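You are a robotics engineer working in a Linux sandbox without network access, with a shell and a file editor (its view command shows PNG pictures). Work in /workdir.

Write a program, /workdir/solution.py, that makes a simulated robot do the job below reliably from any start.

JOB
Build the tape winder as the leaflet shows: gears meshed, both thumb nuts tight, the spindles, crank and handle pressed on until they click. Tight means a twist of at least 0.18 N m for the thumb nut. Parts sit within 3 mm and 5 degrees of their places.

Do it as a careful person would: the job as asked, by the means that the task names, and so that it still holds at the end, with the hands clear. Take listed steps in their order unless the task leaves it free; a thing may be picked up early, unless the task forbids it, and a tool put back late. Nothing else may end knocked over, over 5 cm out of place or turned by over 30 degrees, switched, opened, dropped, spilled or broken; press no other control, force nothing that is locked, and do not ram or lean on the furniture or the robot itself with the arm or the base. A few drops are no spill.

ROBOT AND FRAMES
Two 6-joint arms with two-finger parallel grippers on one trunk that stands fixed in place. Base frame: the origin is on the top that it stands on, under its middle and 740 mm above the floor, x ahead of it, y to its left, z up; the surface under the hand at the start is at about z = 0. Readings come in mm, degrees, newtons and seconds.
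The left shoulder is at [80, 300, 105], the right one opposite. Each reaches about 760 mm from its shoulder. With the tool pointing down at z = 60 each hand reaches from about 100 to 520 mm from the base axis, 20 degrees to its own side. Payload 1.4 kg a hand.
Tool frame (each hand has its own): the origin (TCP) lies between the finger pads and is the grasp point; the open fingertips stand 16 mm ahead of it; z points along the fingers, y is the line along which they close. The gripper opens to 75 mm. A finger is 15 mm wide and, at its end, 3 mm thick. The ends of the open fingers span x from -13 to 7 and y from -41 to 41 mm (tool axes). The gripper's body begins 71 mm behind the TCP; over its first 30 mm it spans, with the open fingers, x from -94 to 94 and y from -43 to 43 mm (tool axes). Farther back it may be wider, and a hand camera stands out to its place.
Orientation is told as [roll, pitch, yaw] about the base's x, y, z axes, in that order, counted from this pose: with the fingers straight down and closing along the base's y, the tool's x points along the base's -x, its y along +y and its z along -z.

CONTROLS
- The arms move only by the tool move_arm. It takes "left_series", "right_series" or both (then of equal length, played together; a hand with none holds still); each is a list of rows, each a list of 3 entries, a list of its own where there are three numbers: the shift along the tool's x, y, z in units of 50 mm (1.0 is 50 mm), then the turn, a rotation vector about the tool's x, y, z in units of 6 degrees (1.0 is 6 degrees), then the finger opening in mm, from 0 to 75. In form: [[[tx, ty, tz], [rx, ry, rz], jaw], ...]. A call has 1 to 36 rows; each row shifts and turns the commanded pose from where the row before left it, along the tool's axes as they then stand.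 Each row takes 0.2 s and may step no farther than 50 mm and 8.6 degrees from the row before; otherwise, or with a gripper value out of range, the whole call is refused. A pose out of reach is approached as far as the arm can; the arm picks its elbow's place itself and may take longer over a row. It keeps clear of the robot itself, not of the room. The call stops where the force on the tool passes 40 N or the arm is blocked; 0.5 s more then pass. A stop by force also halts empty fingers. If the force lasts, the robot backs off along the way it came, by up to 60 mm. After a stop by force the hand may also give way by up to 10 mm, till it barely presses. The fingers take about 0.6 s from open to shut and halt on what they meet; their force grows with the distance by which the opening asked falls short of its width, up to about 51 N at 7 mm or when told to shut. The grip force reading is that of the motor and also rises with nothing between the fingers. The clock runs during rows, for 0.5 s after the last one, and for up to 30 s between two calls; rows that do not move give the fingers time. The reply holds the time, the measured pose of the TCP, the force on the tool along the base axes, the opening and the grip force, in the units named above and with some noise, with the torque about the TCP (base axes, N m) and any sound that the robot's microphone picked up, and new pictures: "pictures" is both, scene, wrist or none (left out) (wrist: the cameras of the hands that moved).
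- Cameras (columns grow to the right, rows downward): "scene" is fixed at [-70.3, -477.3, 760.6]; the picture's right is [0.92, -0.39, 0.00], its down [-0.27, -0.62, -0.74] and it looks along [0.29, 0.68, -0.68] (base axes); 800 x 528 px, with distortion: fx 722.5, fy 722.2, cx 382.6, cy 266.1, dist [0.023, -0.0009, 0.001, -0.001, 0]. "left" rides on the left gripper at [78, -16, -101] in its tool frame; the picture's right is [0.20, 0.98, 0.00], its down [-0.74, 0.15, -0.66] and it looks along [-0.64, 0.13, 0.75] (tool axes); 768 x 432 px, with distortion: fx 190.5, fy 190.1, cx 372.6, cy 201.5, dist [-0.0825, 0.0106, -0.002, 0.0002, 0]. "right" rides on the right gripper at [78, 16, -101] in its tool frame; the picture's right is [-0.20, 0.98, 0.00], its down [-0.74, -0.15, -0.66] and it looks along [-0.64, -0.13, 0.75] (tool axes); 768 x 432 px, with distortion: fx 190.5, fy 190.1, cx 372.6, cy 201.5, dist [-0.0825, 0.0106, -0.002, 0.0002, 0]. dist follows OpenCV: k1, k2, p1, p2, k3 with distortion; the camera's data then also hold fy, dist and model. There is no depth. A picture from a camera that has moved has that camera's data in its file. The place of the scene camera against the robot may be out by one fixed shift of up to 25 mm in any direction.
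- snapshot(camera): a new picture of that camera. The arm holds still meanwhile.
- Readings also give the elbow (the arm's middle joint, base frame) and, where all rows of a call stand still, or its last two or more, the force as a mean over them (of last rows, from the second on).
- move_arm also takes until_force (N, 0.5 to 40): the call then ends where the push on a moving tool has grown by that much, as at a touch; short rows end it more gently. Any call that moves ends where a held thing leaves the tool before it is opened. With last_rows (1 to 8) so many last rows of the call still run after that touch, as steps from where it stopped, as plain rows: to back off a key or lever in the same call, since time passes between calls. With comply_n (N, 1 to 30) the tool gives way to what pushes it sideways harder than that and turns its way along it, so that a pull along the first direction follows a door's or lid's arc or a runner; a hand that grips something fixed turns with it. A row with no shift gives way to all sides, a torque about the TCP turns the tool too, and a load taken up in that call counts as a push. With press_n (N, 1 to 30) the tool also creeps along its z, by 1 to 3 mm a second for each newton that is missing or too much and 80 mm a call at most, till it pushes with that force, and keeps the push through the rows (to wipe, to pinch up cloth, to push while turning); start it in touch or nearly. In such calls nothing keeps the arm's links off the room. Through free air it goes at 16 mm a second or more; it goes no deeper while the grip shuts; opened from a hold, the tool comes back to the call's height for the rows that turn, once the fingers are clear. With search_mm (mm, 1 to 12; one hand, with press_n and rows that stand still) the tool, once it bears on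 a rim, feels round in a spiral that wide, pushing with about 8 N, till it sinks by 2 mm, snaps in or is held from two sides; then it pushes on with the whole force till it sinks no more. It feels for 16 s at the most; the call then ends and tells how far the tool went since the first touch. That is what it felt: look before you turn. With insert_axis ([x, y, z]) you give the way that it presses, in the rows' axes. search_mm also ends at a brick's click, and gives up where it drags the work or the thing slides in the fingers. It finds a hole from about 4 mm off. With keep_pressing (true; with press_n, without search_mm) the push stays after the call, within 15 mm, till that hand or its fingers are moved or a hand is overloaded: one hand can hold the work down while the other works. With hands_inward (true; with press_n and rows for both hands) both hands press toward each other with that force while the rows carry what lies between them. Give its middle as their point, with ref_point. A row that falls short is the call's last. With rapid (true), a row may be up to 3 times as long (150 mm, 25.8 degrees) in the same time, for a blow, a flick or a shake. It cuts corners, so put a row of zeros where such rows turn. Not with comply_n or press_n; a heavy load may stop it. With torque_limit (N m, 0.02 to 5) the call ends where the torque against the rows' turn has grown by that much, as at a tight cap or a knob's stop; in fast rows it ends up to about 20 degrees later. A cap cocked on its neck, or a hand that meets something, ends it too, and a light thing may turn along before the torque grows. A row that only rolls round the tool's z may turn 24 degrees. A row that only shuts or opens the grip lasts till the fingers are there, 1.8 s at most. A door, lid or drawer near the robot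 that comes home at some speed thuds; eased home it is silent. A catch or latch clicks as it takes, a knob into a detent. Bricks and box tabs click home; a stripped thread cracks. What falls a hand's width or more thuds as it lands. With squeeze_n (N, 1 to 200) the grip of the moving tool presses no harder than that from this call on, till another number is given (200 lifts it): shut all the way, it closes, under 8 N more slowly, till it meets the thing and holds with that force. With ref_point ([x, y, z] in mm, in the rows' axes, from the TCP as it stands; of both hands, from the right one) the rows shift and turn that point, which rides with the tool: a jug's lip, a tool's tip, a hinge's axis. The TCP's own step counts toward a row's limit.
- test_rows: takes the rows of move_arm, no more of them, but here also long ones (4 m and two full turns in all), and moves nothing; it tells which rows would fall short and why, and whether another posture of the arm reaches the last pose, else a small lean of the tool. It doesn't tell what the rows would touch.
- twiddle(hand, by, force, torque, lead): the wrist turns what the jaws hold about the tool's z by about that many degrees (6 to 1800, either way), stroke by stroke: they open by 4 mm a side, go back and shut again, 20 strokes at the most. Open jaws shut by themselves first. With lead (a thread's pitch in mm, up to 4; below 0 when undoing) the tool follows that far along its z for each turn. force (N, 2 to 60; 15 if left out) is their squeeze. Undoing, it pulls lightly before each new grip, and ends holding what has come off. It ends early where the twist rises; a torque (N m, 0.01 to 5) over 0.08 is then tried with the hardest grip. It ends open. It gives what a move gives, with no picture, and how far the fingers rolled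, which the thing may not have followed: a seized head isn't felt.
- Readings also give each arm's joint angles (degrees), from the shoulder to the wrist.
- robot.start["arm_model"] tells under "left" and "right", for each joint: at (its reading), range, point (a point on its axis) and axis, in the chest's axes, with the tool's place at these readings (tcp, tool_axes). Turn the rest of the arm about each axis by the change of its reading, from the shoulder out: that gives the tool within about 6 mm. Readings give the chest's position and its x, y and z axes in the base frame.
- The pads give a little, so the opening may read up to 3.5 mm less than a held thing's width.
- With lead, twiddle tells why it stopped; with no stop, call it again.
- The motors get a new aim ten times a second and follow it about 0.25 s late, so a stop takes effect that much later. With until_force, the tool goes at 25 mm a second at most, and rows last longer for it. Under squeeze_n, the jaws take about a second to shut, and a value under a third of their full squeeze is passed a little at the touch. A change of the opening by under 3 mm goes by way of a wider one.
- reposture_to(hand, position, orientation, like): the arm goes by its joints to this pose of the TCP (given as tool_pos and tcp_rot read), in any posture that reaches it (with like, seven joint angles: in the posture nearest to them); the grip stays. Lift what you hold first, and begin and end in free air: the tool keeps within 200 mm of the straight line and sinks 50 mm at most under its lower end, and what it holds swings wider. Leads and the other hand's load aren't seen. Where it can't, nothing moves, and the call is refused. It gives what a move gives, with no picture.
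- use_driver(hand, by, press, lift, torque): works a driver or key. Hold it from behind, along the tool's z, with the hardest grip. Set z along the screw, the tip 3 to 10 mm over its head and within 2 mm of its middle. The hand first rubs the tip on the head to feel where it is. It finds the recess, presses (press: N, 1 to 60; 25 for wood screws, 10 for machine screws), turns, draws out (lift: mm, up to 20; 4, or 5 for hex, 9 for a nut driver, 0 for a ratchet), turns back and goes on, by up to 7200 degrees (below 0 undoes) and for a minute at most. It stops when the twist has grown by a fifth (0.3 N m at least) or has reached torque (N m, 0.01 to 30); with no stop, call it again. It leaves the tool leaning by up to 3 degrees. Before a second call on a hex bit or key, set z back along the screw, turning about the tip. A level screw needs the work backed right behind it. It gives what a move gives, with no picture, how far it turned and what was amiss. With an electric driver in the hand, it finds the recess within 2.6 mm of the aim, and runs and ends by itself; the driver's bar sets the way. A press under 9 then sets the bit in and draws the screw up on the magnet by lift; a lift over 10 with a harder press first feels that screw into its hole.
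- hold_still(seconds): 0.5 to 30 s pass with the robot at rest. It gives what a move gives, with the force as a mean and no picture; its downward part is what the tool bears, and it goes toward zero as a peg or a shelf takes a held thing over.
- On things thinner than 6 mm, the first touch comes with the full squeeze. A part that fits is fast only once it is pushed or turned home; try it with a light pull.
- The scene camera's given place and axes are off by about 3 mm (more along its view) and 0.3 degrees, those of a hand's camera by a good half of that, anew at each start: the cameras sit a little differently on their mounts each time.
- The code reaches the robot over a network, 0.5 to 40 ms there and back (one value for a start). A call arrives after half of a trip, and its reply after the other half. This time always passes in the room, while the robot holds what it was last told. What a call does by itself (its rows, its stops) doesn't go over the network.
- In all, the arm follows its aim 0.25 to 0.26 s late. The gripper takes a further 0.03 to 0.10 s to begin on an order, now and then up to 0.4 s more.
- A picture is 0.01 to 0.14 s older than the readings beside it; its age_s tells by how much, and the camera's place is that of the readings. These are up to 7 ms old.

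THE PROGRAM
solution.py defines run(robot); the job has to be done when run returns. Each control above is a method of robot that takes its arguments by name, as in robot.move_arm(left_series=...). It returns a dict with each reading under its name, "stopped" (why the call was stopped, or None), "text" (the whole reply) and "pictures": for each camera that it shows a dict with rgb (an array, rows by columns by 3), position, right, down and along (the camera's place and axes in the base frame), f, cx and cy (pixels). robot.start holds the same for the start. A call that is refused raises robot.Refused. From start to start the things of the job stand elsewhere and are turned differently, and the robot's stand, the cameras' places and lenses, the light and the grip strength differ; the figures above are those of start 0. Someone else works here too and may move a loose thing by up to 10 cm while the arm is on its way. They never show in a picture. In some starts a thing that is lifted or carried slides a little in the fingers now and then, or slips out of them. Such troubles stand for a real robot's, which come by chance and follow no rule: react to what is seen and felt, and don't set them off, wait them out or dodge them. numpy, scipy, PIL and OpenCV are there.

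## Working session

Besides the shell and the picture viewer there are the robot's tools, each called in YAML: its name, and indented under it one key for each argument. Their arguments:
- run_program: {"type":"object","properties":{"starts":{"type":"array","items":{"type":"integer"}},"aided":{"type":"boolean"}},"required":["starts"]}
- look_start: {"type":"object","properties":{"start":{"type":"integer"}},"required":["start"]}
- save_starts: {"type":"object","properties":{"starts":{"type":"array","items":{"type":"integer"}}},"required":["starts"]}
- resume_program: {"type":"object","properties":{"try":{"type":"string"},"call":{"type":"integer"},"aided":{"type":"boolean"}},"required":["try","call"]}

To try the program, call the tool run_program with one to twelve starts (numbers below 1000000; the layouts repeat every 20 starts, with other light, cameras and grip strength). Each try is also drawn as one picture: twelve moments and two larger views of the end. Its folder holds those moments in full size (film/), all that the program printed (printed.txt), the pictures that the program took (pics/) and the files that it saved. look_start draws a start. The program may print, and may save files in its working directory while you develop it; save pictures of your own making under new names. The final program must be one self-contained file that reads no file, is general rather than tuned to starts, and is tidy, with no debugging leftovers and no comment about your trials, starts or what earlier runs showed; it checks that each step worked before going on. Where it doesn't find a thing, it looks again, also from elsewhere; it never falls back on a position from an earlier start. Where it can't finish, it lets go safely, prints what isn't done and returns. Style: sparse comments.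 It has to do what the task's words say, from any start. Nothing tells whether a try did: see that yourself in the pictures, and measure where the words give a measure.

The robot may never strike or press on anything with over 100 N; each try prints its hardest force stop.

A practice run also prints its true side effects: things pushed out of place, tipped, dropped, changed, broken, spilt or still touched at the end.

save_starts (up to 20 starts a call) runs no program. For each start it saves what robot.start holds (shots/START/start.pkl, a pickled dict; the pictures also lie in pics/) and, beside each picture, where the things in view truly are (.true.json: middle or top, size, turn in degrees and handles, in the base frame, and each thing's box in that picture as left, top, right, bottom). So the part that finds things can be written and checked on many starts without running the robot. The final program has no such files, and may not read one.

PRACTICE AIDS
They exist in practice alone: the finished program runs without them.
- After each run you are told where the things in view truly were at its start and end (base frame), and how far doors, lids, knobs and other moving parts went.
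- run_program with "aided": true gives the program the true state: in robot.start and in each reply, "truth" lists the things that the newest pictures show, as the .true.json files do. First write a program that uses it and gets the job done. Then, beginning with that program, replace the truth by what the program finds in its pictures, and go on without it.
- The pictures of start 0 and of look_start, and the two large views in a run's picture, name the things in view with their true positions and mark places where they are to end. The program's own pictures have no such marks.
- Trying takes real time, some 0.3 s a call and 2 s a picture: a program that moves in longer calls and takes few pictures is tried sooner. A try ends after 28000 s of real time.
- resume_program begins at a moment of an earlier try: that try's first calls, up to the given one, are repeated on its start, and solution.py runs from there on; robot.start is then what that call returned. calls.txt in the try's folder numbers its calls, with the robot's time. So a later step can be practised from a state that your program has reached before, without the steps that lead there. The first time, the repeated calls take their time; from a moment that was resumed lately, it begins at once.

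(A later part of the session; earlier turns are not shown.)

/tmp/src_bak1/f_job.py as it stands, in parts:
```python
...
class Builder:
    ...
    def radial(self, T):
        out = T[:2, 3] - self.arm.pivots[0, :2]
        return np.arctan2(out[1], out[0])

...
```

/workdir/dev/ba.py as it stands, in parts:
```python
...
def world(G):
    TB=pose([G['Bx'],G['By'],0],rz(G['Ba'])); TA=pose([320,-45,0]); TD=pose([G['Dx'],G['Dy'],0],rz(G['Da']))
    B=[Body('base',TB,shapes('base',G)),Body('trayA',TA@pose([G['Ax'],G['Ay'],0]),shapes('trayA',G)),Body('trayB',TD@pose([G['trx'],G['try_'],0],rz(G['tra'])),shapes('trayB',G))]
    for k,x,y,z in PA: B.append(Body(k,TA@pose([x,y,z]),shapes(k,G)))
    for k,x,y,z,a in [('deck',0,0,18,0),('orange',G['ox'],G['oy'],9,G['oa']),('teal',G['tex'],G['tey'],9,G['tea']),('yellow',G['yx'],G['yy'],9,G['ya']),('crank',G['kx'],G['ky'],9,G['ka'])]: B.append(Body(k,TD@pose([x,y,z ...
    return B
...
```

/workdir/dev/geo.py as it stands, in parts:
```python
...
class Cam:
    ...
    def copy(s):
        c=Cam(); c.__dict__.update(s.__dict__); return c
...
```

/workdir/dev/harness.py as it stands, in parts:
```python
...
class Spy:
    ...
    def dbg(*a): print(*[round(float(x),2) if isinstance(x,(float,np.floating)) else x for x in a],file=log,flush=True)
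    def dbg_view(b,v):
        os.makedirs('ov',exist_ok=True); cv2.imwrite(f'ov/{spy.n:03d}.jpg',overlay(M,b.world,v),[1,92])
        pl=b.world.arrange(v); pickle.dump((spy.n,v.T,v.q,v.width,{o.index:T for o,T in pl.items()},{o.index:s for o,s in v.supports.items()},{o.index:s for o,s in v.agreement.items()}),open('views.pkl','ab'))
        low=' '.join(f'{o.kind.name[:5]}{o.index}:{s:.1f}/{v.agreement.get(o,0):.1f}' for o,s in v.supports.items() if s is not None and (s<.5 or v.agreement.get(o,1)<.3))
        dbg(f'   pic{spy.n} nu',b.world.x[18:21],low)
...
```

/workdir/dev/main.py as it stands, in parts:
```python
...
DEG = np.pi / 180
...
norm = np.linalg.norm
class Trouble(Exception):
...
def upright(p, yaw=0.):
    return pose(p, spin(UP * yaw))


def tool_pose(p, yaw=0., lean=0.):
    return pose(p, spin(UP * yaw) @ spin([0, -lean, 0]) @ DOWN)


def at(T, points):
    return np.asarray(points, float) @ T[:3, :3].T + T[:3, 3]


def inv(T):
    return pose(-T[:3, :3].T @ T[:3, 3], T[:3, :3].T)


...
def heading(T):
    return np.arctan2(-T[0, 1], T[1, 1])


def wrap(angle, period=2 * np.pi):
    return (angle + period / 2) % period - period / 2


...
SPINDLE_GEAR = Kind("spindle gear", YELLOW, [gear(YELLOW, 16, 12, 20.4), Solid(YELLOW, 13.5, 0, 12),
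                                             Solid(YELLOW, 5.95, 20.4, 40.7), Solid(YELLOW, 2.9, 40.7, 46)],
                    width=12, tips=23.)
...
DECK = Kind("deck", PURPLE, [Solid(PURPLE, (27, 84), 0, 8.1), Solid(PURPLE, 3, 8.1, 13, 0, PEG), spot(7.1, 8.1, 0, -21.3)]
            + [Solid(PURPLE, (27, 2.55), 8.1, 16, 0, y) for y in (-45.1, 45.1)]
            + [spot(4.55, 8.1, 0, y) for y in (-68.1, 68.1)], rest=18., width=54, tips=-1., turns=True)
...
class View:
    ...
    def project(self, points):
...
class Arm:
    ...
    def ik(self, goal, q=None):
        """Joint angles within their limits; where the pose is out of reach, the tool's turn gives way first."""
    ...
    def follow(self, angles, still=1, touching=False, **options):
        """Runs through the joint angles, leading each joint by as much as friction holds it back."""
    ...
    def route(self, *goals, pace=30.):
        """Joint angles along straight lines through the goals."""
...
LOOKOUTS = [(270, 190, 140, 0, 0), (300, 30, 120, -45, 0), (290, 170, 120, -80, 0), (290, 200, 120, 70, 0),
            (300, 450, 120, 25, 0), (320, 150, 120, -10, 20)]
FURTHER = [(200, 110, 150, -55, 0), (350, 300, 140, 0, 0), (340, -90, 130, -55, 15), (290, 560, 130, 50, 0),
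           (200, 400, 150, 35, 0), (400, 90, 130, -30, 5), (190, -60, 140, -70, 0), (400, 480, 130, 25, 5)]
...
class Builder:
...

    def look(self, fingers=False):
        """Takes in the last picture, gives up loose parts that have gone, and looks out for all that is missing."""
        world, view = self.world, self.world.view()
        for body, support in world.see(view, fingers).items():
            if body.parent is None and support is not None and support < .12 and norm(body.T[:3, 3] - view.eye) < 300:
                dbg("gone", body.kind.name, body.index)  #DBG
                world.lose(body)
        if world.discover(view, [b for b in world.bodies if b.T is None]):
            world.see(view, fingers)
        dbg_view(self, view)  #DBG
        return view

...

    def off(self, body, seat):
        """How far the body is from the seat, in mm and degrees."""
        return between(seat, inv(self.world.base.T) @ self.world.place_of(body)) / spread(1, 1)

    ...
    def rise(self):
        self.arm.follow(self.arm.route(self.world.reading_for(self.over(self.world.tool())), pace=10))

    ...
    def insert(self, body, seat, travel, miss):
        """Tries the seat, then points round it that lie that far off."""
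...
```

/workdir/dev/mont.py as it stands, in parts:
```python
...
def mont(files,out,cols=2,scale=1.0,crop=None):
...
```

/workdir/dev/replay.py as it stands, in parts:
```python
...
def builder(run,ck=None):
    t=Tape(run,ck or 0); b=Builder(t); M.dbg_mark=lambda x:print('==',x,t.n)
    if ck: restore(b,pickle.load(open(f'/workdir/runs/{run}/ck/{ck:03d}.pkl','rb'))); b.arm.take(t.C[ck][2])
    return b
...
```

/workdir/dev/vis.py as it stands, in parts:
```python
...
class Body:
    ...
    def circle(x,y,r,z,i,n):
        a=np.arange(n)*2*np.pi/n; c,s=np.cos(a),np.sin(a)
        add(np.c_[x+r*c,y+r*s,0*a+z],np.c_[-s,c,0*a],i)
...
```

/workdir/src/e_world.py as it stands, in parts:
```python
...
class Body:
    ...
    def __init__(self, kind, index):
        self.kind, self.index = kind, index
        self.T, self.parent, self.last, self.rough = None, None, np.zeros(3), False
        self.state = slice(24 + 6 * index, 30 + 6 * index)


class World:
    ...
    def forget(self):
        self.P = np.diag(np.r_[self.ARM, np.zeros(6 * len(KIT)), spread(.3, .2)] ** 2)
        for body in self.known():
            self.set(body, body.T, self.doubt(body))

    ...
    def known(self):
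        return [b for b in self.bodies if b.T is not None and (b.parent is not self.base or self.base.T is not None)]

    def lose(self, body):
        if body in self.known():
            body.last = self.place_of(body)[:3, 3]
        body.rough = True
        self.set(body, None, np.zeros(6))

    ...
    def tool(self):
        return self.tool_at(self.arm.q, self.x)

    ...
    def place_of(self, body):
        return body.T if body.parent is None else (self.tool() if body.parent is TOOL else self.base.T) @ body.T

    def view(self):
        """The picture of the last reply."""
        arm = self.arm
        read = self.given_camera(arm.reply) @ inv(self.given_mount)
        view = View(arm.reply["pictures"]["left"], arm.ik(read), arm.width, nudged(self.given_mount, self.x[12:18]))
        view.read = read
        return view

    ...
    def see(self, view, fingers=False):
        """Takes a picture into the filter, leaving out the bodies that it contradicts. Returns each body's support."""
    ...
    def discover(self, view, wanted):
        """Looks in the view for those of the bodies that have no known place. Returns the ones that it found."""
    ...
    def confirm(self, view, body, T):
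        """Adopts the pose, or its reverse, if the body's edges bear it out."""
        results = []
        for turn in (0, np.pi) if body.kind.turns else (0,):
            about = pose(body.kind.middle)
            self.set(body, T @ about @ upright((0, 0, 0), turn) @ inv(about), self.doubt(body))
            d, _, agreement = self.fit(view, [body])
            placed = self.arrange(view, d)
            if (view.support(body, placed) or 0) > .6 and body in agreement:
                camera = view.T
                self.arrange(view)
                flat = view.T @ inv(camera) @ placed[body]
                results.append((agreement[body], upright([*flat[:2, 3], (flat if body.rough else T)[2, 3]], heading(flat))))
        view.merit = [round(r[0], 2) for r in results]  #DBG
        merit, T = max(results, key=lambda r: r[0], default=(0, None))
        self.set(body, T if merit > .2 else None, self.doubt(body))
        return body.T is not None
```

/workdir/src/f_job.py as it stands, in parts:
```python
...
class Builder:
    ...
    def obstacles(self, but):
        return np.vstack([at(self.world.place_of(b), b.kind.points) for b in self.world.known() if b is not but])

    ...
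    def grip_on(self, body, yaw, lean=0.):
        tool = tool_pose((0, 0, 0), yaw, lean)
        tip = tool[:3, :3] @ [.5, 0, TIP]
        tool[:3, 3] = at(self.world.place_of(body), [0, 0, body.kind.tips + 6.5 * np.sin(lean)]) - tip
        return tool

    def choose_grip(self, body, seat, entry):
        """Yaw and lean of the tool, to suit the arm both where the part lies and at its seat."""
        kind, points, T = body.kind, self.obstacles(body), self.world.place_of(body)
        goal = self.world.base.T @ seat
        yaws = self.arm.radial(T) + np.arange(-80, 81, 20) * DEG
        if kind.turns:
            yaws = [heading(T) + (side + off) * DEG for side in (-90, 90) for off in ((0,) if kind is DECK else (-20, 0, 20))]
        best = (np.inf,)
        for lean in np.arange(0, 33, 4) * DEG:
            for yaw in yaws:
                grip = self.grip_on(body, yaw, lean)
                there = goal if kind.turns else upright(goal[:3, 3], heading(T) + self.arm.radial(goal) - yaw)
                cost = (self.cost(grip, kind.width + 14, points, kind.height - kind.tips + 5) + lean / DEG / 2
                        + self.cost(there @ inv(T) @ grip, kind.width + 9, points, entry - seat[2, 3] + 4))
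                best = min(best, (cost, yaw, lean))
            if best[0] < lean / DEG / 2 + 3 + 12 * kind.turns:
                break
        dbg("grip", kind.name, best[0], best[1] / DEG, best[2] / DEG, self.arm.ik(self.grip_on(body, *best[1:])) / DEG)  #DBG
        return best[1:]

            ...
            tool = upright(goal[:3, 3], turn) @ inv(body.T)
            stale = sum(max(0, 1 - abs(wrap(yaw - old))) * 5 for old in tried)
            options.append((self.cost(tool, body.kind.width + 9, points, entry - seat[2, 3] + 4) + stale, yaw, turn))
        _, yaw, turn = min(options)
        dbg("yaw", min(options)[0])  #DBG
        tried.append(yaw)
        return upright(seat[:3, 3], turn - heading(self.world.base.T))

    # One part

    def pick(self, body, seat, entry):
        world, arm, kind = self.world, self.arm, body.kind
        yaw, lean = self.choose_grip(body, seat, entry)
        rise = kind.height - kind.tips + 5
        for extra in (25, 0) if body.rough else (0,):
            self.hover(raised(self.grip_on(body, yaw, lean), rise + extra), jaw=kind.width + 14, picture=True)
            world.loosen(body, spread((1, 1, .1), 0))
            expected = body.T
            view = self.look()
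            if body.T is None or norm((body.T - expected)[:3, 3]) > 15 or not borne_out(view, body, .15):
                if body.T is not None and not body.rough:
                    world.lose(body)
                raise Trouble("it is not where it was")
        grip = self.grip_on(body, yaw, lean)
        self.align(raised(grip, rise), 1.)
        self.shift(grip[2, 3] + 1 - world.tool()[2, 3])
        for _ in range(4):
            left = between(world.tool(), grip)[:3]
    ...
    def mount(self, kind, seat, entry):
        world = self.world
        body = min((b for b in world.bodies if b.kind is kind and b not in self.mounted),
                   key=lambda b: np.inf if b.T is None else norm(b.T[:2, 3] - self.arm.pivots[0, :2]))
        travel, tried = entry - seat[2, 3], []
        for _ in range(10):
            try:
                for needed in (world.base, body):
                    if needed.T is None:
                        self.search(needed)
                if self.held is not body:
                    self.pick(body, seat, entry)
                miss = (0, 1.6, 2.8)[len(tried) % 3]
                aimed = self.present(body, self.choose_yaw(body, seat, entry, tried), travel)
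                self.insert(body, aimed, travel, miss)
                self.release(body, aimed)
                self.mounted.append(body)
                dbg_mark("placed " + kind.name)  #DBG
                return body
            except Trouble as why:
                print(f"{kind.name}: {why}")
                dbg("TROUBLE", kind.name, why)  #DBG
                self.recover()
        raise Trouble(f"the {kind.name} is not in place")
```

```bash
cd /workdir; python3 - <<'E'
p='src/f_job.py'; s=open(p).read()
a=s.index('    def choose_grip'); b=s.index('    # One part')
s=s[:a]+'''    def seat_costs(self, kind, hold, seat, travel, points):
        """Cost and tool yaw for each way in which a part, held like that, can be brought to its seat."""
        goal = self.world.base.T @ seat
        poses = [goal] if kind.turns else [upright(goal[:3, 3], self.arm.radial(goal) + turn * DEG - heading(inv(hold)))
                                           for turn in range(-80, 81, 16)]
        return [(self.cost(T @ inv(hold), kind.width + 9, points, travel + 4), heading(T @ inv(hold))) for T in poses]

    def choose_grip(self, body, seat, travel):
        """Yaw and lean of the tool, to suit the arm both where the part lies and at its seat."""
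        kind, points, T = body.kind, self.obstacles(body), self.world.place_of(body)
        yaws = self.arm.radial(T) + np.arange(-80, 81, 20) * DEG
        if kind.turns:
            yaws = [heading(T) + (side + off) * DEG for side in (-90, 90) for off in ((0,) if kind is DECK else (-20, 0, 20))]
        best = (np.inf,)
        for lean in np.arange(0, 33, 4) * DEG:
            later = None
            for yaw in yaws:
                grip = self.grip_on(body, yaw, lean)
                if kind.turns or later is None:
                    later = min(self.seat_costs(kind, inv(grip) @ T, seat, travel, points))[0]
                now = self.cost(grip, kind.width + 14, points, kind.height - kind.tips + 5)
                best = min(best, (now + later + lean / DEG / 2, yaw, lean))
            if best[0] < lean / DEG / 2 + 4 + 12 * kind.turns:
                break
        dbg("grip", kind.name, best[0], best[1] / DEG, best[2] / DEG, self.arm.ik(self.grip_on(body, *best[1:])) / DEG)  #DBG
        return best[1:]

    def choose_yaw(self, body, seat, travel, tried):
        """The seat, turned to suit the arm if the held part is round, and to give a fresh view after a miss."""
        options = self.seat_costs(body.kind, body.T, seat, travel, self.obstacles(body))
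        cost, yaw = min(options, key=lambda o: o[0] + sum(5 * max(0, 1 - abs(wrap(o[1] - old))) for old in tried))
        dbg("yaw", cost)  #DBG
        tried.append(yaw)
        return seat if body.kind.turns else upright(seat[:3, 3], yaw - heading(inv(body.T)) - heading(self.world.base.T))

'''+s[b:]
s=s.replace('def pick(self, body, seat, entry):','def pick(self, body, seat, travel):').replace('self.choose_grip(body, seat, entry)','self.choose_grip(body, seat, travel)').replace('self.pick(body, seat, entry)','self.pick(body, seat, travel)').replace('self.choose_yaw(body, seat, entry, tried)','self.choose_yaw(body, seat, travel, tried)')
s=s.replace('''            if body.T is None or norm((body.T - expected)''','''            dbg("  above", None if body.T is None else (body.T - expected)[:3, 3], view.supports.get(body), view.agreement.get(body))  #DBG
            if body.T is None or norm((body.T - expected)''')
open(p,'w').write(s)
E
python3 dev/replay.py 010_start41 'range(3)' 2>&1 | grep -v "align\|at grip\|press\|^yaw" | sed 's/  */ /g' | cut -c1-130| grep -A7 "found bear\|bearing 27" | grep -v "^found [^b]" | head -24; grep "found bear\|above" runs/010_start41/log.txt
```

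```text
found bearing 0.7 [ 242.87 -117.76 15. ] 0.35 [np.float32(0.74)]
found bearing 0.68 [240.59 -52.03 15. ] 0.33 [np.float32(0.67)]
found bearing 0.65 [238.87 11.65 15. ] 0.43 [np.float32(0.58)]
cal [ 0.5 -0.35 0.79 -2.05 0.82 -1.24] 5.44 [ 0.05 -0.41 0.27 0.41 0.48] [2.37 0.25 1.47] [-0.15 -0.37 -0.08] [-0.37 0.29 -0.19]
grip bearing 1.48 -57.41 0.0 [57.4 26.17 93.66 60.17 90. -0.01]
 above [0.49 0.22 0.03] 1.0 0.49
 held 19.9 54.8 [ 1.16 0.28 16.96] was [ 1.1 0.17 16.95]
 in hand 19.9 [ 1.12 0.28 17.21] [ 0.18 -0.41 57.73] 0.38 0.88
 over [ 0.64 0.35 10.18 0.22 0.27 -28.05] [0. 0.]
--
== placed bearing 27
grip bearing 2.55 -146.37 0.0 [ 71.76 47.25 59.22 73.53 90. -74.61]
 above [0. 0. 0.] 0.3 None
bearing: it is not where it was
TROUBLE bearing it is not where it was
found bearing 0.67 [ 239.99 -106.17 15.28] -0.01 [np.float32(0.36)]
grip bearing 2.49 -146.1 0.0 [ 71.62 43.98 64.93 71.08 90. -74.48]
 above [-0.02 -0.01 -0.03] 0.0 None
bearing: it is not where it was
TROUBLE bearing it is not where it was
grip bearing 2.49 -146.11 0.0 [ 71.63 43.98 64.94 71.08 90. -74.48]
 above [-0.01 -0.01 -0.01] 0.0 None
bearing: it is not where it was
found bearing 0.7 [ 242.87 -117.76   15.  ] 0.35 [np.float32(0.74)]
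found bearing 0.68 [240.59 -52.03  15.  ] 0.33 [np.float32(0.67)]
found bearing 0.65 [238.87  11.65  15.  ] 0.43 [np.float32(0.58)]
```

```bash
cd /workdir; python3 - <<'E'
p='src/e_world.py'; s=open(p).read()
s=s.replace("None, None, np.zeros(3), False","None, None, None, False")
s=s.replace('''    def lose(self, body):
        if body in self.known():
            body.last = self.place_of(body)[:3, 3]
        body.rough = True
''','''    def lose(self, body, rough=True):
        """Gives up a body's place. A rough one may no longer stand at the height it was laid out at."""
        if body in self.known():
            body.last = self.place_of(body)[:3, 3]
        body.rough |= rough
''')
s=s.replace('''        results = []
        for turn in (0, np.pi) if body.kind.turns else (0,):''','''        results = []
        body.rough |= body.last is not None and norm(T[:2, 3] - body.last[:2]) > 18
        for turn in (0, np.pi) if body.kind.turns else (0,):''')
open(p,'w').write(s)
p='src/f_job.py'; s=open(p).read()
a=s.index('    def look('); b=s.index('    def off(')
s=s[:a]+'''    def look(self, view=None, fingers=False):
        """Takes in the last picture, gives up loose parts that have gone, and looks out for all that is missing."""
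        world, view = self.world, view or self.world.view()
        for body, support in world.see(view, fingers).items():
            if body.parent is None and support is not None and support < .35 and (fingers or norm(body.T[:3, 3] - view.eye) < 300):
                dbg("gone", body.kind.name, body.index, support)  #DBG
                world.lose(body, rough=False)
        if world.discover(view, [b for b in world.bodies if b.T is None]):
            world.see(view, fingers)
        dbg_view(self, view)  #DBG
        return view

    def visit(self, x, y, z, yaw, lean):
        goal = tool_pose((x, y, z + 25 * bool(self.held)), yaw * DEG, lean * DEG)
        self.arm.follow(self.arm.route(goal), still=2, picture=True)
        return self.look(fingers=self.arm.width > 74)

    def survey(self):
        """Looks round, then goes through the same pictures again with what they taught about the arm."""
        world = self.world
        views = [self.visit(*lookout) for lookout in LOOKOUTS]
        world.forget()
        for view in views:
            self.look(view, True)
        self.arm.limits[1, 3] -= max(0, world.x[3] - .5 * DEG)  # the wrist meets its stop that much sooner
        dbg("cal", world.x[:6] / DEG, world.x[6], world.x[7:12] / DEG, world.x[12:15], world.x[15:18] / DEG, world.fingers.T[:3, 3])  #DBG

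    def search(self, body):
        self.rise()
        body.rough = True
        last = (self.world.tool()[:3, 3] if body.last is None else body.last)[:2]
        for lookout in sorted(LOOKOUTS + FURTHER, key=lambda p: norm(p[:2] - last)):
            self.visit(*lookout)
            if body.T is not None:
                return
        raise Trouble(f"the {body.kind.name} is nowhere in sight")

'''+s[b:]
open(p,'w').write(s)
E
cat > /tmp/sv.py <<'E'
import sys; sys.path.insert(0,'/workdir/dev')
from replay import *
run=sys.argv[1]; b=builder(run); b.survey()
print(run,'; '.join(f'{o.kind.name[:6]} '+('-' if o.T is None else str(o.T[:2,3].round().astype(int))+'r'*int(o.rough)) for o in b.world.bodies))
E
(python3 /tmp/sv.py 010_start41 > /tmp/a.txt 2>&1 & python3 /tmp/sv.py 010_start42 > /tmp/b.txt 2>&1; wait); for f in /tmp/a.txt /tmp/b.txt; do grep -A1 "gone\|^cal\|Error" $f| sed 's/  */ /g' | cut -c1-430; done; python3 - <<'E'
import sys; sys.path.insert(0,'/workdir/dev')
from off import *
from main import *
ims=[]; prev={}
for v,pl,su,ag in views('010_start42',range(1,36)):
    for o,s in su.items():
        if o.kind is SPINDLE_GEAR and s is not None and s<.3:
            T=pl.get(o,prev.get(o)); uv=v.project(at(T,o.kind.points)); print(v.n,s,uv.min(0),uv.max(0))
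            im=v.rgb[:,:,::-1].copy()
            for u in uv[::4]: cv2.circle(im,tuple(u.astype(int)),0,(255,0,255),-1)
            ims.append(im[:280])
    prev.update(pl)
mont(ims,'/tmp/m.png',2)
E
```

```text
gone bearing 6 0.34
gone idler spindle 15 0.15
found bearing 0.61 [ 240.87 -103.1 15. ] 0.0 [np.float32(0.4)]
--
cal [ 0.48 -0.38 0.89 -2.15 0.81 -1.24] 5.96 [ 0.05 -0.38 0.29 0.41 0.49] [2.37 0.25 1.49] [-0.16 -0.38 -0.07] [-0.37 0.29 -0.2 ]
010_start41 base [307 201]; deck [406 456]; spindl [337 390]; crank [261 514]; double [264 393]; crank [335 515]; bearin [ 241 -107]; bearin [240 -43]; bearin [240 18]; thumb [348 18]; thumb [347 -44]; washer [295 17]; washer [294 -44]; pillar [401 -44]; pillar [402 17]; idler [ 348 -107]r; drive [ 294 -106]; handle [ 402 -107]
gone spindle gear 2 0.05
found spindle gear 0.89 [302.92 409.17 11.41] 3.29 [np.float32(0.85)]
gone spindle gear 2 0.07
found spindle gear 0.88 [300.97 411. 11.29] 3.62 [np.float32(0.85)]
cal [-0.84 0.1 2.26 3.48 -0.29 0.66] 5.96 [ 0.18 -1.1 0.45 0.47 0.64] [-0.18 -0.14 0.39] [-0.18 -0.08 -0.09] [-0.28 0.04 -0.12]
010_start42 base [278 202]; deck [384 452]; spindl [302 411]r; crank [239 507]; double [244 387]; crank [313 510]; bearin [216 17]; bearin [217 -44]; bearin [ 217 -107]; thumb [323 20]; thumb [324 -42]; washer [271 -44]; washer [270 19]; pillar [379 -42]; pillar [378 20]; idler [ 326 -105]; drive [ 272 -106]; handle [ 380 -104]
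13 0.1485148514851485 [484.88 246.81] [517.31 288.02]
19 0.17681159420289855 [478.35 236.06] [508.74 274.21]
28 0.15934065934065933 [639.15  98.44] [812.68 153.53]
35 0.09841269841269841 [621.28 100.02] [744.61 148.78]
```

```bash
cd /workdir; wc -l src/*.py dev/*.py; cat src/a_geo.py src/b_parts.py
```

```text
    85 src/a_geo.py
   129 src/b_parts.py
   220 src/c_view.py
   126 src/d_arm.py
   326 src/e_world.py
   375 src/f_job.py
    52 dev/ba.py
    13 dev/build.py
    26 dev/col.py
    66 dev/exp_mesh_nut.py
    40 dev/geo.py
    49 dev/harness.py
    22 dev/kin.py
    11 dev/lag.py
    32 dev/lag2.py
  1261 dev/main.py
    30 dev/model.py
    17 dev/mont.py
    26 dev/off.py
    19 dev/ovs.py
     9 dev/plot.py
    29 dev/replay.py
    55 dev/shape.py
    12 dev/show.py
    26 dev/t1.py
   176 dev/vis.py
    35 dev/x0.py
    28 dev/x1.py
    34 dev/x2.py
  3329 total
"""Builds the tape winder with the left arm, guided by its wrist camera.

A Kalman filter fits edge models of the parts to every picture and, along with their poses, learns
how the arm truly stands against its readings. Lengths are in mm.
"""
import cv2
import numpy as np
from scipy.spatial.transform import Rotation

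DEG = np.pi / 180
DOWN = np.diag([-1., 1., -1.])
UP = np.array([0., 0., 1.])
norm = np.linalg.norm


class Trouble(Exception):
    pass


def spin(v):
    return cv2.Rodrigues(np.asarray(v, float))[0]


def pose(p=(0, 0, 0), R=np.eye(3)):
    T = np.eye(4)
    T[:3, :3], T[:3, 3] = R, p
    return T


def upright(p, yaw=0.):
    return pose(p, spin(UP * yaw))


def tool_pose(p, yaw=0., lean=0.):
    return pose(p, spin(UP * yaw) @ spin([0, -lean, 0]) @ DOWN)


def at(T, points):
    return np.asarray(points, float) @ T[:3, :3].T + T[:3, 3]


def inv(T):
    return pose(-T[:3, :3].T @ T[:3, 3], T[:3, :3].T)


def nudged(T, step):
    return pose(T[:3, 3] + step[:3], spin(step[3:]) @ T[:3, :3])


def raised(T, height):
    return pose(T[:3, 3] + UP * height, T[:3, :3])


def between(A, B):
    return np.r_[B[:3, 3] - A[:3, 3], Rotation.from_matrix(B[:3, :3] @ A[:3, :3].T).as_rotvec()]


def line(start, goal, pace=30., turn=6.):
    step = between(start, goal)
    count = int(max(norm(step[:3]) / pace, norm(step[3:]) / (turn * DEG))) + 1
    return [nudged(start, step * (i + 1) / count) for i in range(count)]


def heading(T):
    return np.arctan2(-T[0, 1], T[1, 1])


def wrap(angle, period=2 * np.pi):
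    return (angle + period / 2) % period - period / 2


def frame(position, axes):
    u, _, vt = np.linalg.svd(np.array(axes, float).T)
    return pose(position, u @ vt)


def lever(point):
    """Carries a twist about the origin over to the point."""
    M = np.eye(6)
    M[:3, 3:] = np.cross(np.eye(3), point).T
    return M


def spread(shift, turn):
    return np.r_[np.broadcast_to(shift, 3), np.broadcast_to(turn, 3) * DEG].astype(float)


# ---------------------------------------------------------------- the kit

ANY, WOOD, GREY, RED, ORANGE, YELLOW, GREEN, TEAL, BLUE, PURPLE, OTHER = range(-1, 10)
COARSE, FINE, TEETH = 1, 2, 4


class Solid:
    """An upright cylinder, slim cone, gear or (with two sizes) box."""

    def __init__(self, colour, size, z0, z1, x=0., y=0., flare=0., teeth=0, edges=COARSE | FINE):
        self.colour, self.size, self.z0, self.z1, self.x, self.y = colour, size, z0, z1, x, y
        self.flare, self.teeth, self.edges, self.round = flare, teeth, edges, np.isscalar(size)

    def radius(self, z):
        return self.size + self.flare * (z - self.z0)

    def rim(self, z):
        """Points round the solid, with their tangents."""
        if self.round:
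            count = max(12, int(self.size * 2.4))
            a = np.arange(count) * 2 * np.pi / count
            return np.c_[np.cos(a), np.sin(a)] * self.radius(z) + [self.x, self.y], np.c_[-np.sin(a), np.cos(a)]
        corners = np.array([(1, 1), (-1, 1), (-1, -1), (1, -1)]) * self.size + [self.x, self.y]
        points, tangents = [], []
        for a, b in zip(corners, np.roll(corners, -1, 0)):
            count = max(1, int(norm(b - a) / 3.5))
            points += [a + (b - a) * (i + .5) / count for i in range(count)]
            tangents += [(b - a) / norm(b - a)] * count
        return np.array(points), np.array(tangents)

    def outline(self, eye):
        """Rows of point, tangent and use for every edge that may show from the eye."""
        flat, rows = self.z1 - self.z0 < .2, []
        for z in [self.z1] if flat else [self.z0, self.z1]:
            p, t = self.rim(z)
            ones = np.ones(len(p))
            rows.append(np.c_[p, ones * z, t, ones * 0, ones * self.edges])
        if self.round and not flat:
            dx, dy = eye[0] - self.x, eye[1] - self.y
            side = np.arccos(np.clip(self.radius(eye[2]) / (np.hypot(dx, dy) + 1e-6), -1, 1))
            count = int(np.clip((self.z1 - self.z0) / 2.5, 1, 12))
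            for a in np.arctan2(dy, dx) + np.array([-side, side]):
                rows.append([(self.x + self.radius(z) * np.cos(a), self.y + self.radius(z) * np.sin(a), z, 0, 0, 1, self.edges)
                             for z in self.z0 + (self.z1 - self.z0) * (np.arange(count) + .5) / count])
        for side in (-1, 1) if self.teeth else ():
            r = self.teeth
            a = np.arange(r) * 2 * np.pi / r + side * 1.24 / r
            rows.append(np.c_[r * np.cos(a), r * np.sin(a), 0 * a + self.z1,
                              np.cos(a - side * .35), np.sin(a - side * .35), 0 * a, 0 * a + TEETH])
        return np.vstack(rows)

    def hit(self, eye, rays):
        """Distance along each ray to the solid (inf where it misses), and whether it meets a flat end."""
        z = np.sort((np.array([[self.z0], [self.z1]]) - eye[2]) / rays[:, 2], 0)
        o, d = eye[:2] - [self.x, self.y], rays[:, :2]
        if self.round:
            r, growth = self.radius(eye[2]), self.flare * rays[:, 2]
            a, b = (d * d).sum(1) - growth ** 2, d @ o - r * growth
            root = b * b - a * (o @ o - r * r)
            half = np.sqrt(np.maximum(root, 0))
            near, far = (-b - half) / a, np.where(root > 0, (half - b) / a, -1)
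        else:
            lo, hi = (-np.array(self.size) - o) / d, (np.array(self.size) - o) / d
            near, far = np.minimum(lo, hi).max(1), np.maximum(lo, hi).min(1)
        enter = np.maximum(near, z[0])
        return np.where((enter < np.minimum(far, z[1])) & (enter > 0), enter, np.inf), z[0] > near


def spot(radius, z, x=0., y=0., colour=ANY):
    return Solid(colour, radius, z - .1, z + .01 + .1 / radius, x, y)


def gear(colour, teeth, z0, z1):
    return Solid(colour, teeth + .8, z0, z1, teeth=teeth, edges=COARSE)


class Kind:
    """A sort of part: its solids, the height it is laid out at, and where the fingertips hold it."""

    def __init__(self, name, colour, solids, rest=9., width=0., tips=0., turns=False):
        self.name, self.colour, self.solids, self.rest = name, colour, solids, rest
        self.width, self.tips, self.turns = width, tips, turns
        self.teeth = solids[0].teeth
        self.points = np.vstack([np.c_[p, np.full(len(p), z)] for s in solids
                                 for z in np.linspace(s.z0, s.z1, 2 + int((s.z1 - s.z0) / 5)) for p in [s.rim(z)[0]]])
        self.height = max(s.z1 for s in solids)
        self.middle = (self.points.min(0) + self.points.max(0)) / 2
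        self.radius = norm(self.points - self.middle, axis=1).max() + 1


STUDS = [(30.2, -21.25), (-6.7, -42.5), (-43.6, -63.75)]
RODS = [(30.3, -68.), (30.3, 68.)]
PLATE, ROD_TOP, CRANK_ARM, PEG = 16., 74.2, 33.9, 21.2

BASE = Kind("base", GREY, [Solid(GREY, (72.45, 102.3), 7.9, PLATE), Solid(GREY, (74.7, 104.8), 4.1, 7.9)]
            + [Solid(GREY, r, PLATE, z, *p, flare) for p in STUDS for r, z, flare in ((5.8, 16.6, 0), (4, 23, -.16))]
            + [Solid(GREY, 3.88, PLATE, ROD_TOP, *p) for p in RODS], rest=0., turns=True)
BEARING = Kind("bearing", RED, [Solid(ANY, 10.8, 0, 7), spot(9.2, 7, colour=RED), spot(6.1, 7)],
               rest=15., width=22, tips=1.)
SPINDLE_GEAR = Kind("spindle gear", YELLOW, [gear(YELLOW, 16, 12, 20.4), Solid(YELLOW, 13.5, 0, 12),
                                             Solid(YELLOW, 5.95, 20.4, 40.7), Solid(YELLOW, 2.9, 40.7, 46)],
                    width=12, tips=23.)
CRANK_GEAR = Kind("crank gear", ORANGE, [gear(ORANGE, 26, 0, 10.4), Solid(ORANGE, 10, 10.4, 28.5),
                                         Solid(ORANGE, 4.95, 28.5, 38)], width=20, tips=13.)
DOUBLE_GEAR = Kind("double gear", TEAL, [gear(TEAL, 26, 12, 20.1), Solid(TEAL, 16.8, 0, 12, edges=COARSE),
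                                         Solid(TEAL, 9.8, 20.1, 28)], width=20, tips=21.3)
PILLAR = Kind("pillar", GREY, [Solid(GREY, 8, 0, 34), spot(4.2, 34)], width=16, tips=16.)
DECK = Kind("deck", PURPLE, [Solid(PURPLE, (27, 84), 0, 8.1), Solid(PURPLE, 3, 8.1, 13, 0, PEG), spot(7.1, 8.1, 0, -21.3)]
            + [Solid(PURPLE, (27, 2.55), 8.1, 16, 0, y) for y in (-45.1, 45.1)]
            + [spot(4.55, 8.1, 0, y) for y in (-68.1, 68.1)], rest=18., width=54, tips=-1., turns=True)
WASHER = Kind("washer", GREY, [Solid(GREY, 11.95, 0, 2), spot(4.2, 2)], rest=18., width=24, tips=-3.)
NUT = Kind("thumb nut", GREEN, [Solid(GREEN, 12.8, 3.8, 14), Solid(GREEN, 8, 0, 3.8, edges=0), spot(4.2, 14)],
           width=26, tips=7.)
IDLER, DRIVE = (Kind(name, colour, [Solid(colour, 8, 0, 8.2), Solid(colour, 4.05, 8.2, 18.2),
                                    Solid(colour, 2, 18.2, 21, edges=0)], width=16, tips=2.5)
                for name, colour in (("idler spindle", BLUE), ("drive spindle", RED)))
CRANK = Kind("crank", GREEN, [Solid(GREEN, 11, 0, 12.6), spot(5.25, 12.6), Solid(GREEN, (7, 20.4), 0, 8.2, 0, -20.4),
                              Solid(GREEN, 3.5, 8.2, 19.3, 0, -CRANK_ARM)], width=22, tips=2., turns=True)
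HANDLE = Kind("handle", ORANGE, [Solid(ORANGE, 8.1, 0, 22.7, flare=.07), Solid(ORANGE, 7.3, 22.7, 25.4)], width=19, tips=8.)
KIT = [BASE, DECK, SPINDLE_GEAR, CRANK_GEAR, DOUBLE_GEAR, CRANK, *[BEARING] * 3, *[NUT] * 2, *[WASHER] * 2,
       *[PILLAR] * 2, IDLER, DRIVE, HANDLE]

# One finger in tool axes, y counted from its pad: the line that shows against the table, and its bulk.
FINGER_LINE = np.array([(7, 17.5, -35), (7, 7, -10), (7, 3, 15.5), (7, 0, 16), (-5.5, 0, 16), (-17, 0, 2), (-25, 0, -10)])
FINGER_BULK = np.array([[(7, 0, 16), (7, 3, 16), (-5.5, 0, 16), (-17, 0, 2), (7, 7, -10), (7, 0, -10), (-25, 0, -10)],
                        [(7, 7, -10), (7, 0, -10), (-25, 0, -10), (7, 26, -55), (7, 26, -65), (7, 0, -65), (-45, 0, -45)]])
TIP = 16.
```

```bash
cd /workdir; cat src/d_arm.py
```

```text
# ---------------------------------------------------------------- the arm

class Arm:
    """The left arm as its motors see it. `aim` follows the commanded pose and `read` the measured one."""
    JOINTS = [0, 1, 3, 4, 5, 6]
    LAG = np.array([.2, .7, .45, .35, .2, .25]) * DEG

    def __init__(self, robot):
        self.robot, start = robot, robot.start
        model, chest = start["arm_model"]["left"], np.array(start["chest position"])
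        self.zero = np.radians(model["at"])[self.JOINTS]
        self.limits = np.radians(model["range"])[self.JOINTS].T + np.array([[3], [-3]]) * DEG
        self.pivots = np.array(model["point"])[self.JOINTS] + chest
        self.axes = np.array([a / norm(a) for a in np.array(model["axis"])[self.JOINTS]])
        self.home = frame(model["tcp"] + chest, model["tool_axes"])
        self.sounds = []
        self.take(start)
        self.aim, self.jaw, self.load = self.read, 75., None

    def chain(self, q):
        """Tool pose, and the joints' pivots and axes."""
        T, pivots, axes = np.eye(4), [], []
        for pivot, axis, angle in zip(self.pivots, self.axes, q - self.zero):
            pivots.append(at(T, pivot))
            axes.append(T[:3, :3] @ axis)
            R = spin(axis * angle)
            T = T @ pose(pivot - R @ pivot, R)
        return T @ self.home, np.array(pivots), np.array(axes)

    def fk(self, q):
        return self.chain(q)[0]

    def radial(self, T):
        out = T[:2, 3] - self.pivots[0, :2]
        return np.arctan2(out[1], out[0])

    def ik(self, goal, q=None):
        """Joint angles within their limits; where the pose is out of reach, the tool's turn gives way first."""
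        if q is None:
            q = np.r_[-self.radial(goal), self.q[1:5], wrap(heading(goal) - self.radial(goal))]
        weights = np.array([1, 1, 1, 40, 40, 40])
        for _ in range(60):
            T, pivots, axes = self.chain(q)
            J = np.c_[np.cross(axes, T[:3, 3] - pivots), axes].T * weights[:, None]
            error = between(T, goal) * weights
            free = np.ones(6)
            for _ in range(2):
                A = J * free
                step = np.linalg.solve(A.T @ A + np.eye(6) * 4, A.T @ error)
                free *= ~(((q <= self.limits[0]) & (step < 0)) | ((q >= self.limits[1]) & (step > 0)))
            size = np.abs(step).max()
            q = np.clip(q + step * min(1, .3 / (size + 1e-12)), *self.limits)
            if size < 2e-6:
                break
        return q

    def take(self, reply):
        self.reply, self.width = reply, reply["left_grip_width"]
        self.sounds += [str(reply["heard"])] if "heard" in reply else []
        turn = Rotation.from_euler("xyz", reply["left_tcp_rot"], degrees=True).as_matrix()
        self.read = pose(reply["left_tool_pos"], turn @ DOWN)
        self.q = self.ik(self.read, np.radians(reply["left_joint angles"])[self.JOINTS])
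        return reply

    def play(self, aims, jaw=None, picture=False, **options):
        """Commands the poses, one to a row."""
        self.jaw = self.jaw if jaw is None else float(np.clip(jaw, 0, 75))
        while aims:
            batch, aims, rows = aims[:36], aims[36:], []
            for aim in batch:
                step = between(np.eye(4), inv(self.aim) @ aim)
                rows.append([(step[:3] / 50).tolist(), (step[3:] / (6 * DEG)).tolist(), self.jaw])
                self.aim = aim
            reply = self.take(self.robot.move_arm(
                left_series=rows, pictures="wrist" if picture and not aims else "none", **options))
            if reply["stopped"]:
                self.aim = self.read
                break
        if self.load and abs(self.width + 1 - self.load) > 4.5:
            self.load = None
            raise Trouble("it is not in the fingers")
        return reply

    def wait(self, rows=1, **options):
        return self.play([self.aim] * rows, **options)

    def follow(self, angles, still=1, touching=False, **options):
        """Runs through the joint angles, leading each joint by as much as friction holds it back."""
        aims, last, lead = [self.aim], self.q, 0
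        for q in angles:
            if q is not last:
                lead = self.LAG * np.clip((q - last) / (.1 * DEG), -1, 1)
            aims += line(aims[-1], self.fk(q + lead), 45, 8)
            last = q
        reply = self.play(aims[1:] + aims[-1:] * still, **options)
        if not (touching or reply["stopped"]):
            self.aim = self.fk(self.q + lead)
        return reply

    def route(self, *goals, pace=30.):
        """Joint angles along straight lines through the goals."""
        angles = [self.q]
        for goal in goals:
            first, last = angles[-1], self.ik(goal)
            start = self.fk(first)
            turn = max(norm(between(start, goal)[3:]), abs(last[5] - first[5] - last[0] + first[0]))
            count = int(max(norm((goal - start)[:3, 3]) / pace, turn / (7 * DEG))) + 1
            for share in np.arange(1, count + 1) / count:
                q = first + (last - first) * share
                angles.append(self.ik(pose((start + (goal - start) * share)[:3, 3], self.fk(q)[:3, :3]), q))
        return angles[1:]

    def glide(self, goal, pace=5., **options):
        """A short straight move that first takes up the slack."""
        angles = self.route(goal, pace=pace)
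        return self.follow([self.q + np.clip(angles[0] - self.q, -.1 * DEG, .1 * DEG)] + angles, **options)

    def settle(self, goal, before=(), **options):
        """Comes down on the goal with every joint turning the same way each time, so that a repeat cancels its error."""
        q = self.ik(goal)
        above = self.ik(raised(goal, 10), q)
        way = np.where(np.abs(above - q) > .2 * DEG, np.sign(above - q), [1, 1, 1, 1, -1, 1])
        wide = np.clip(above + way * .9 * DEG, *self.limits + np.array([[-2], [2]]) * DEG)
        return self.follow([*before, wide, wide, above, above, (above + q) / 2, q], still=2, **options)
```

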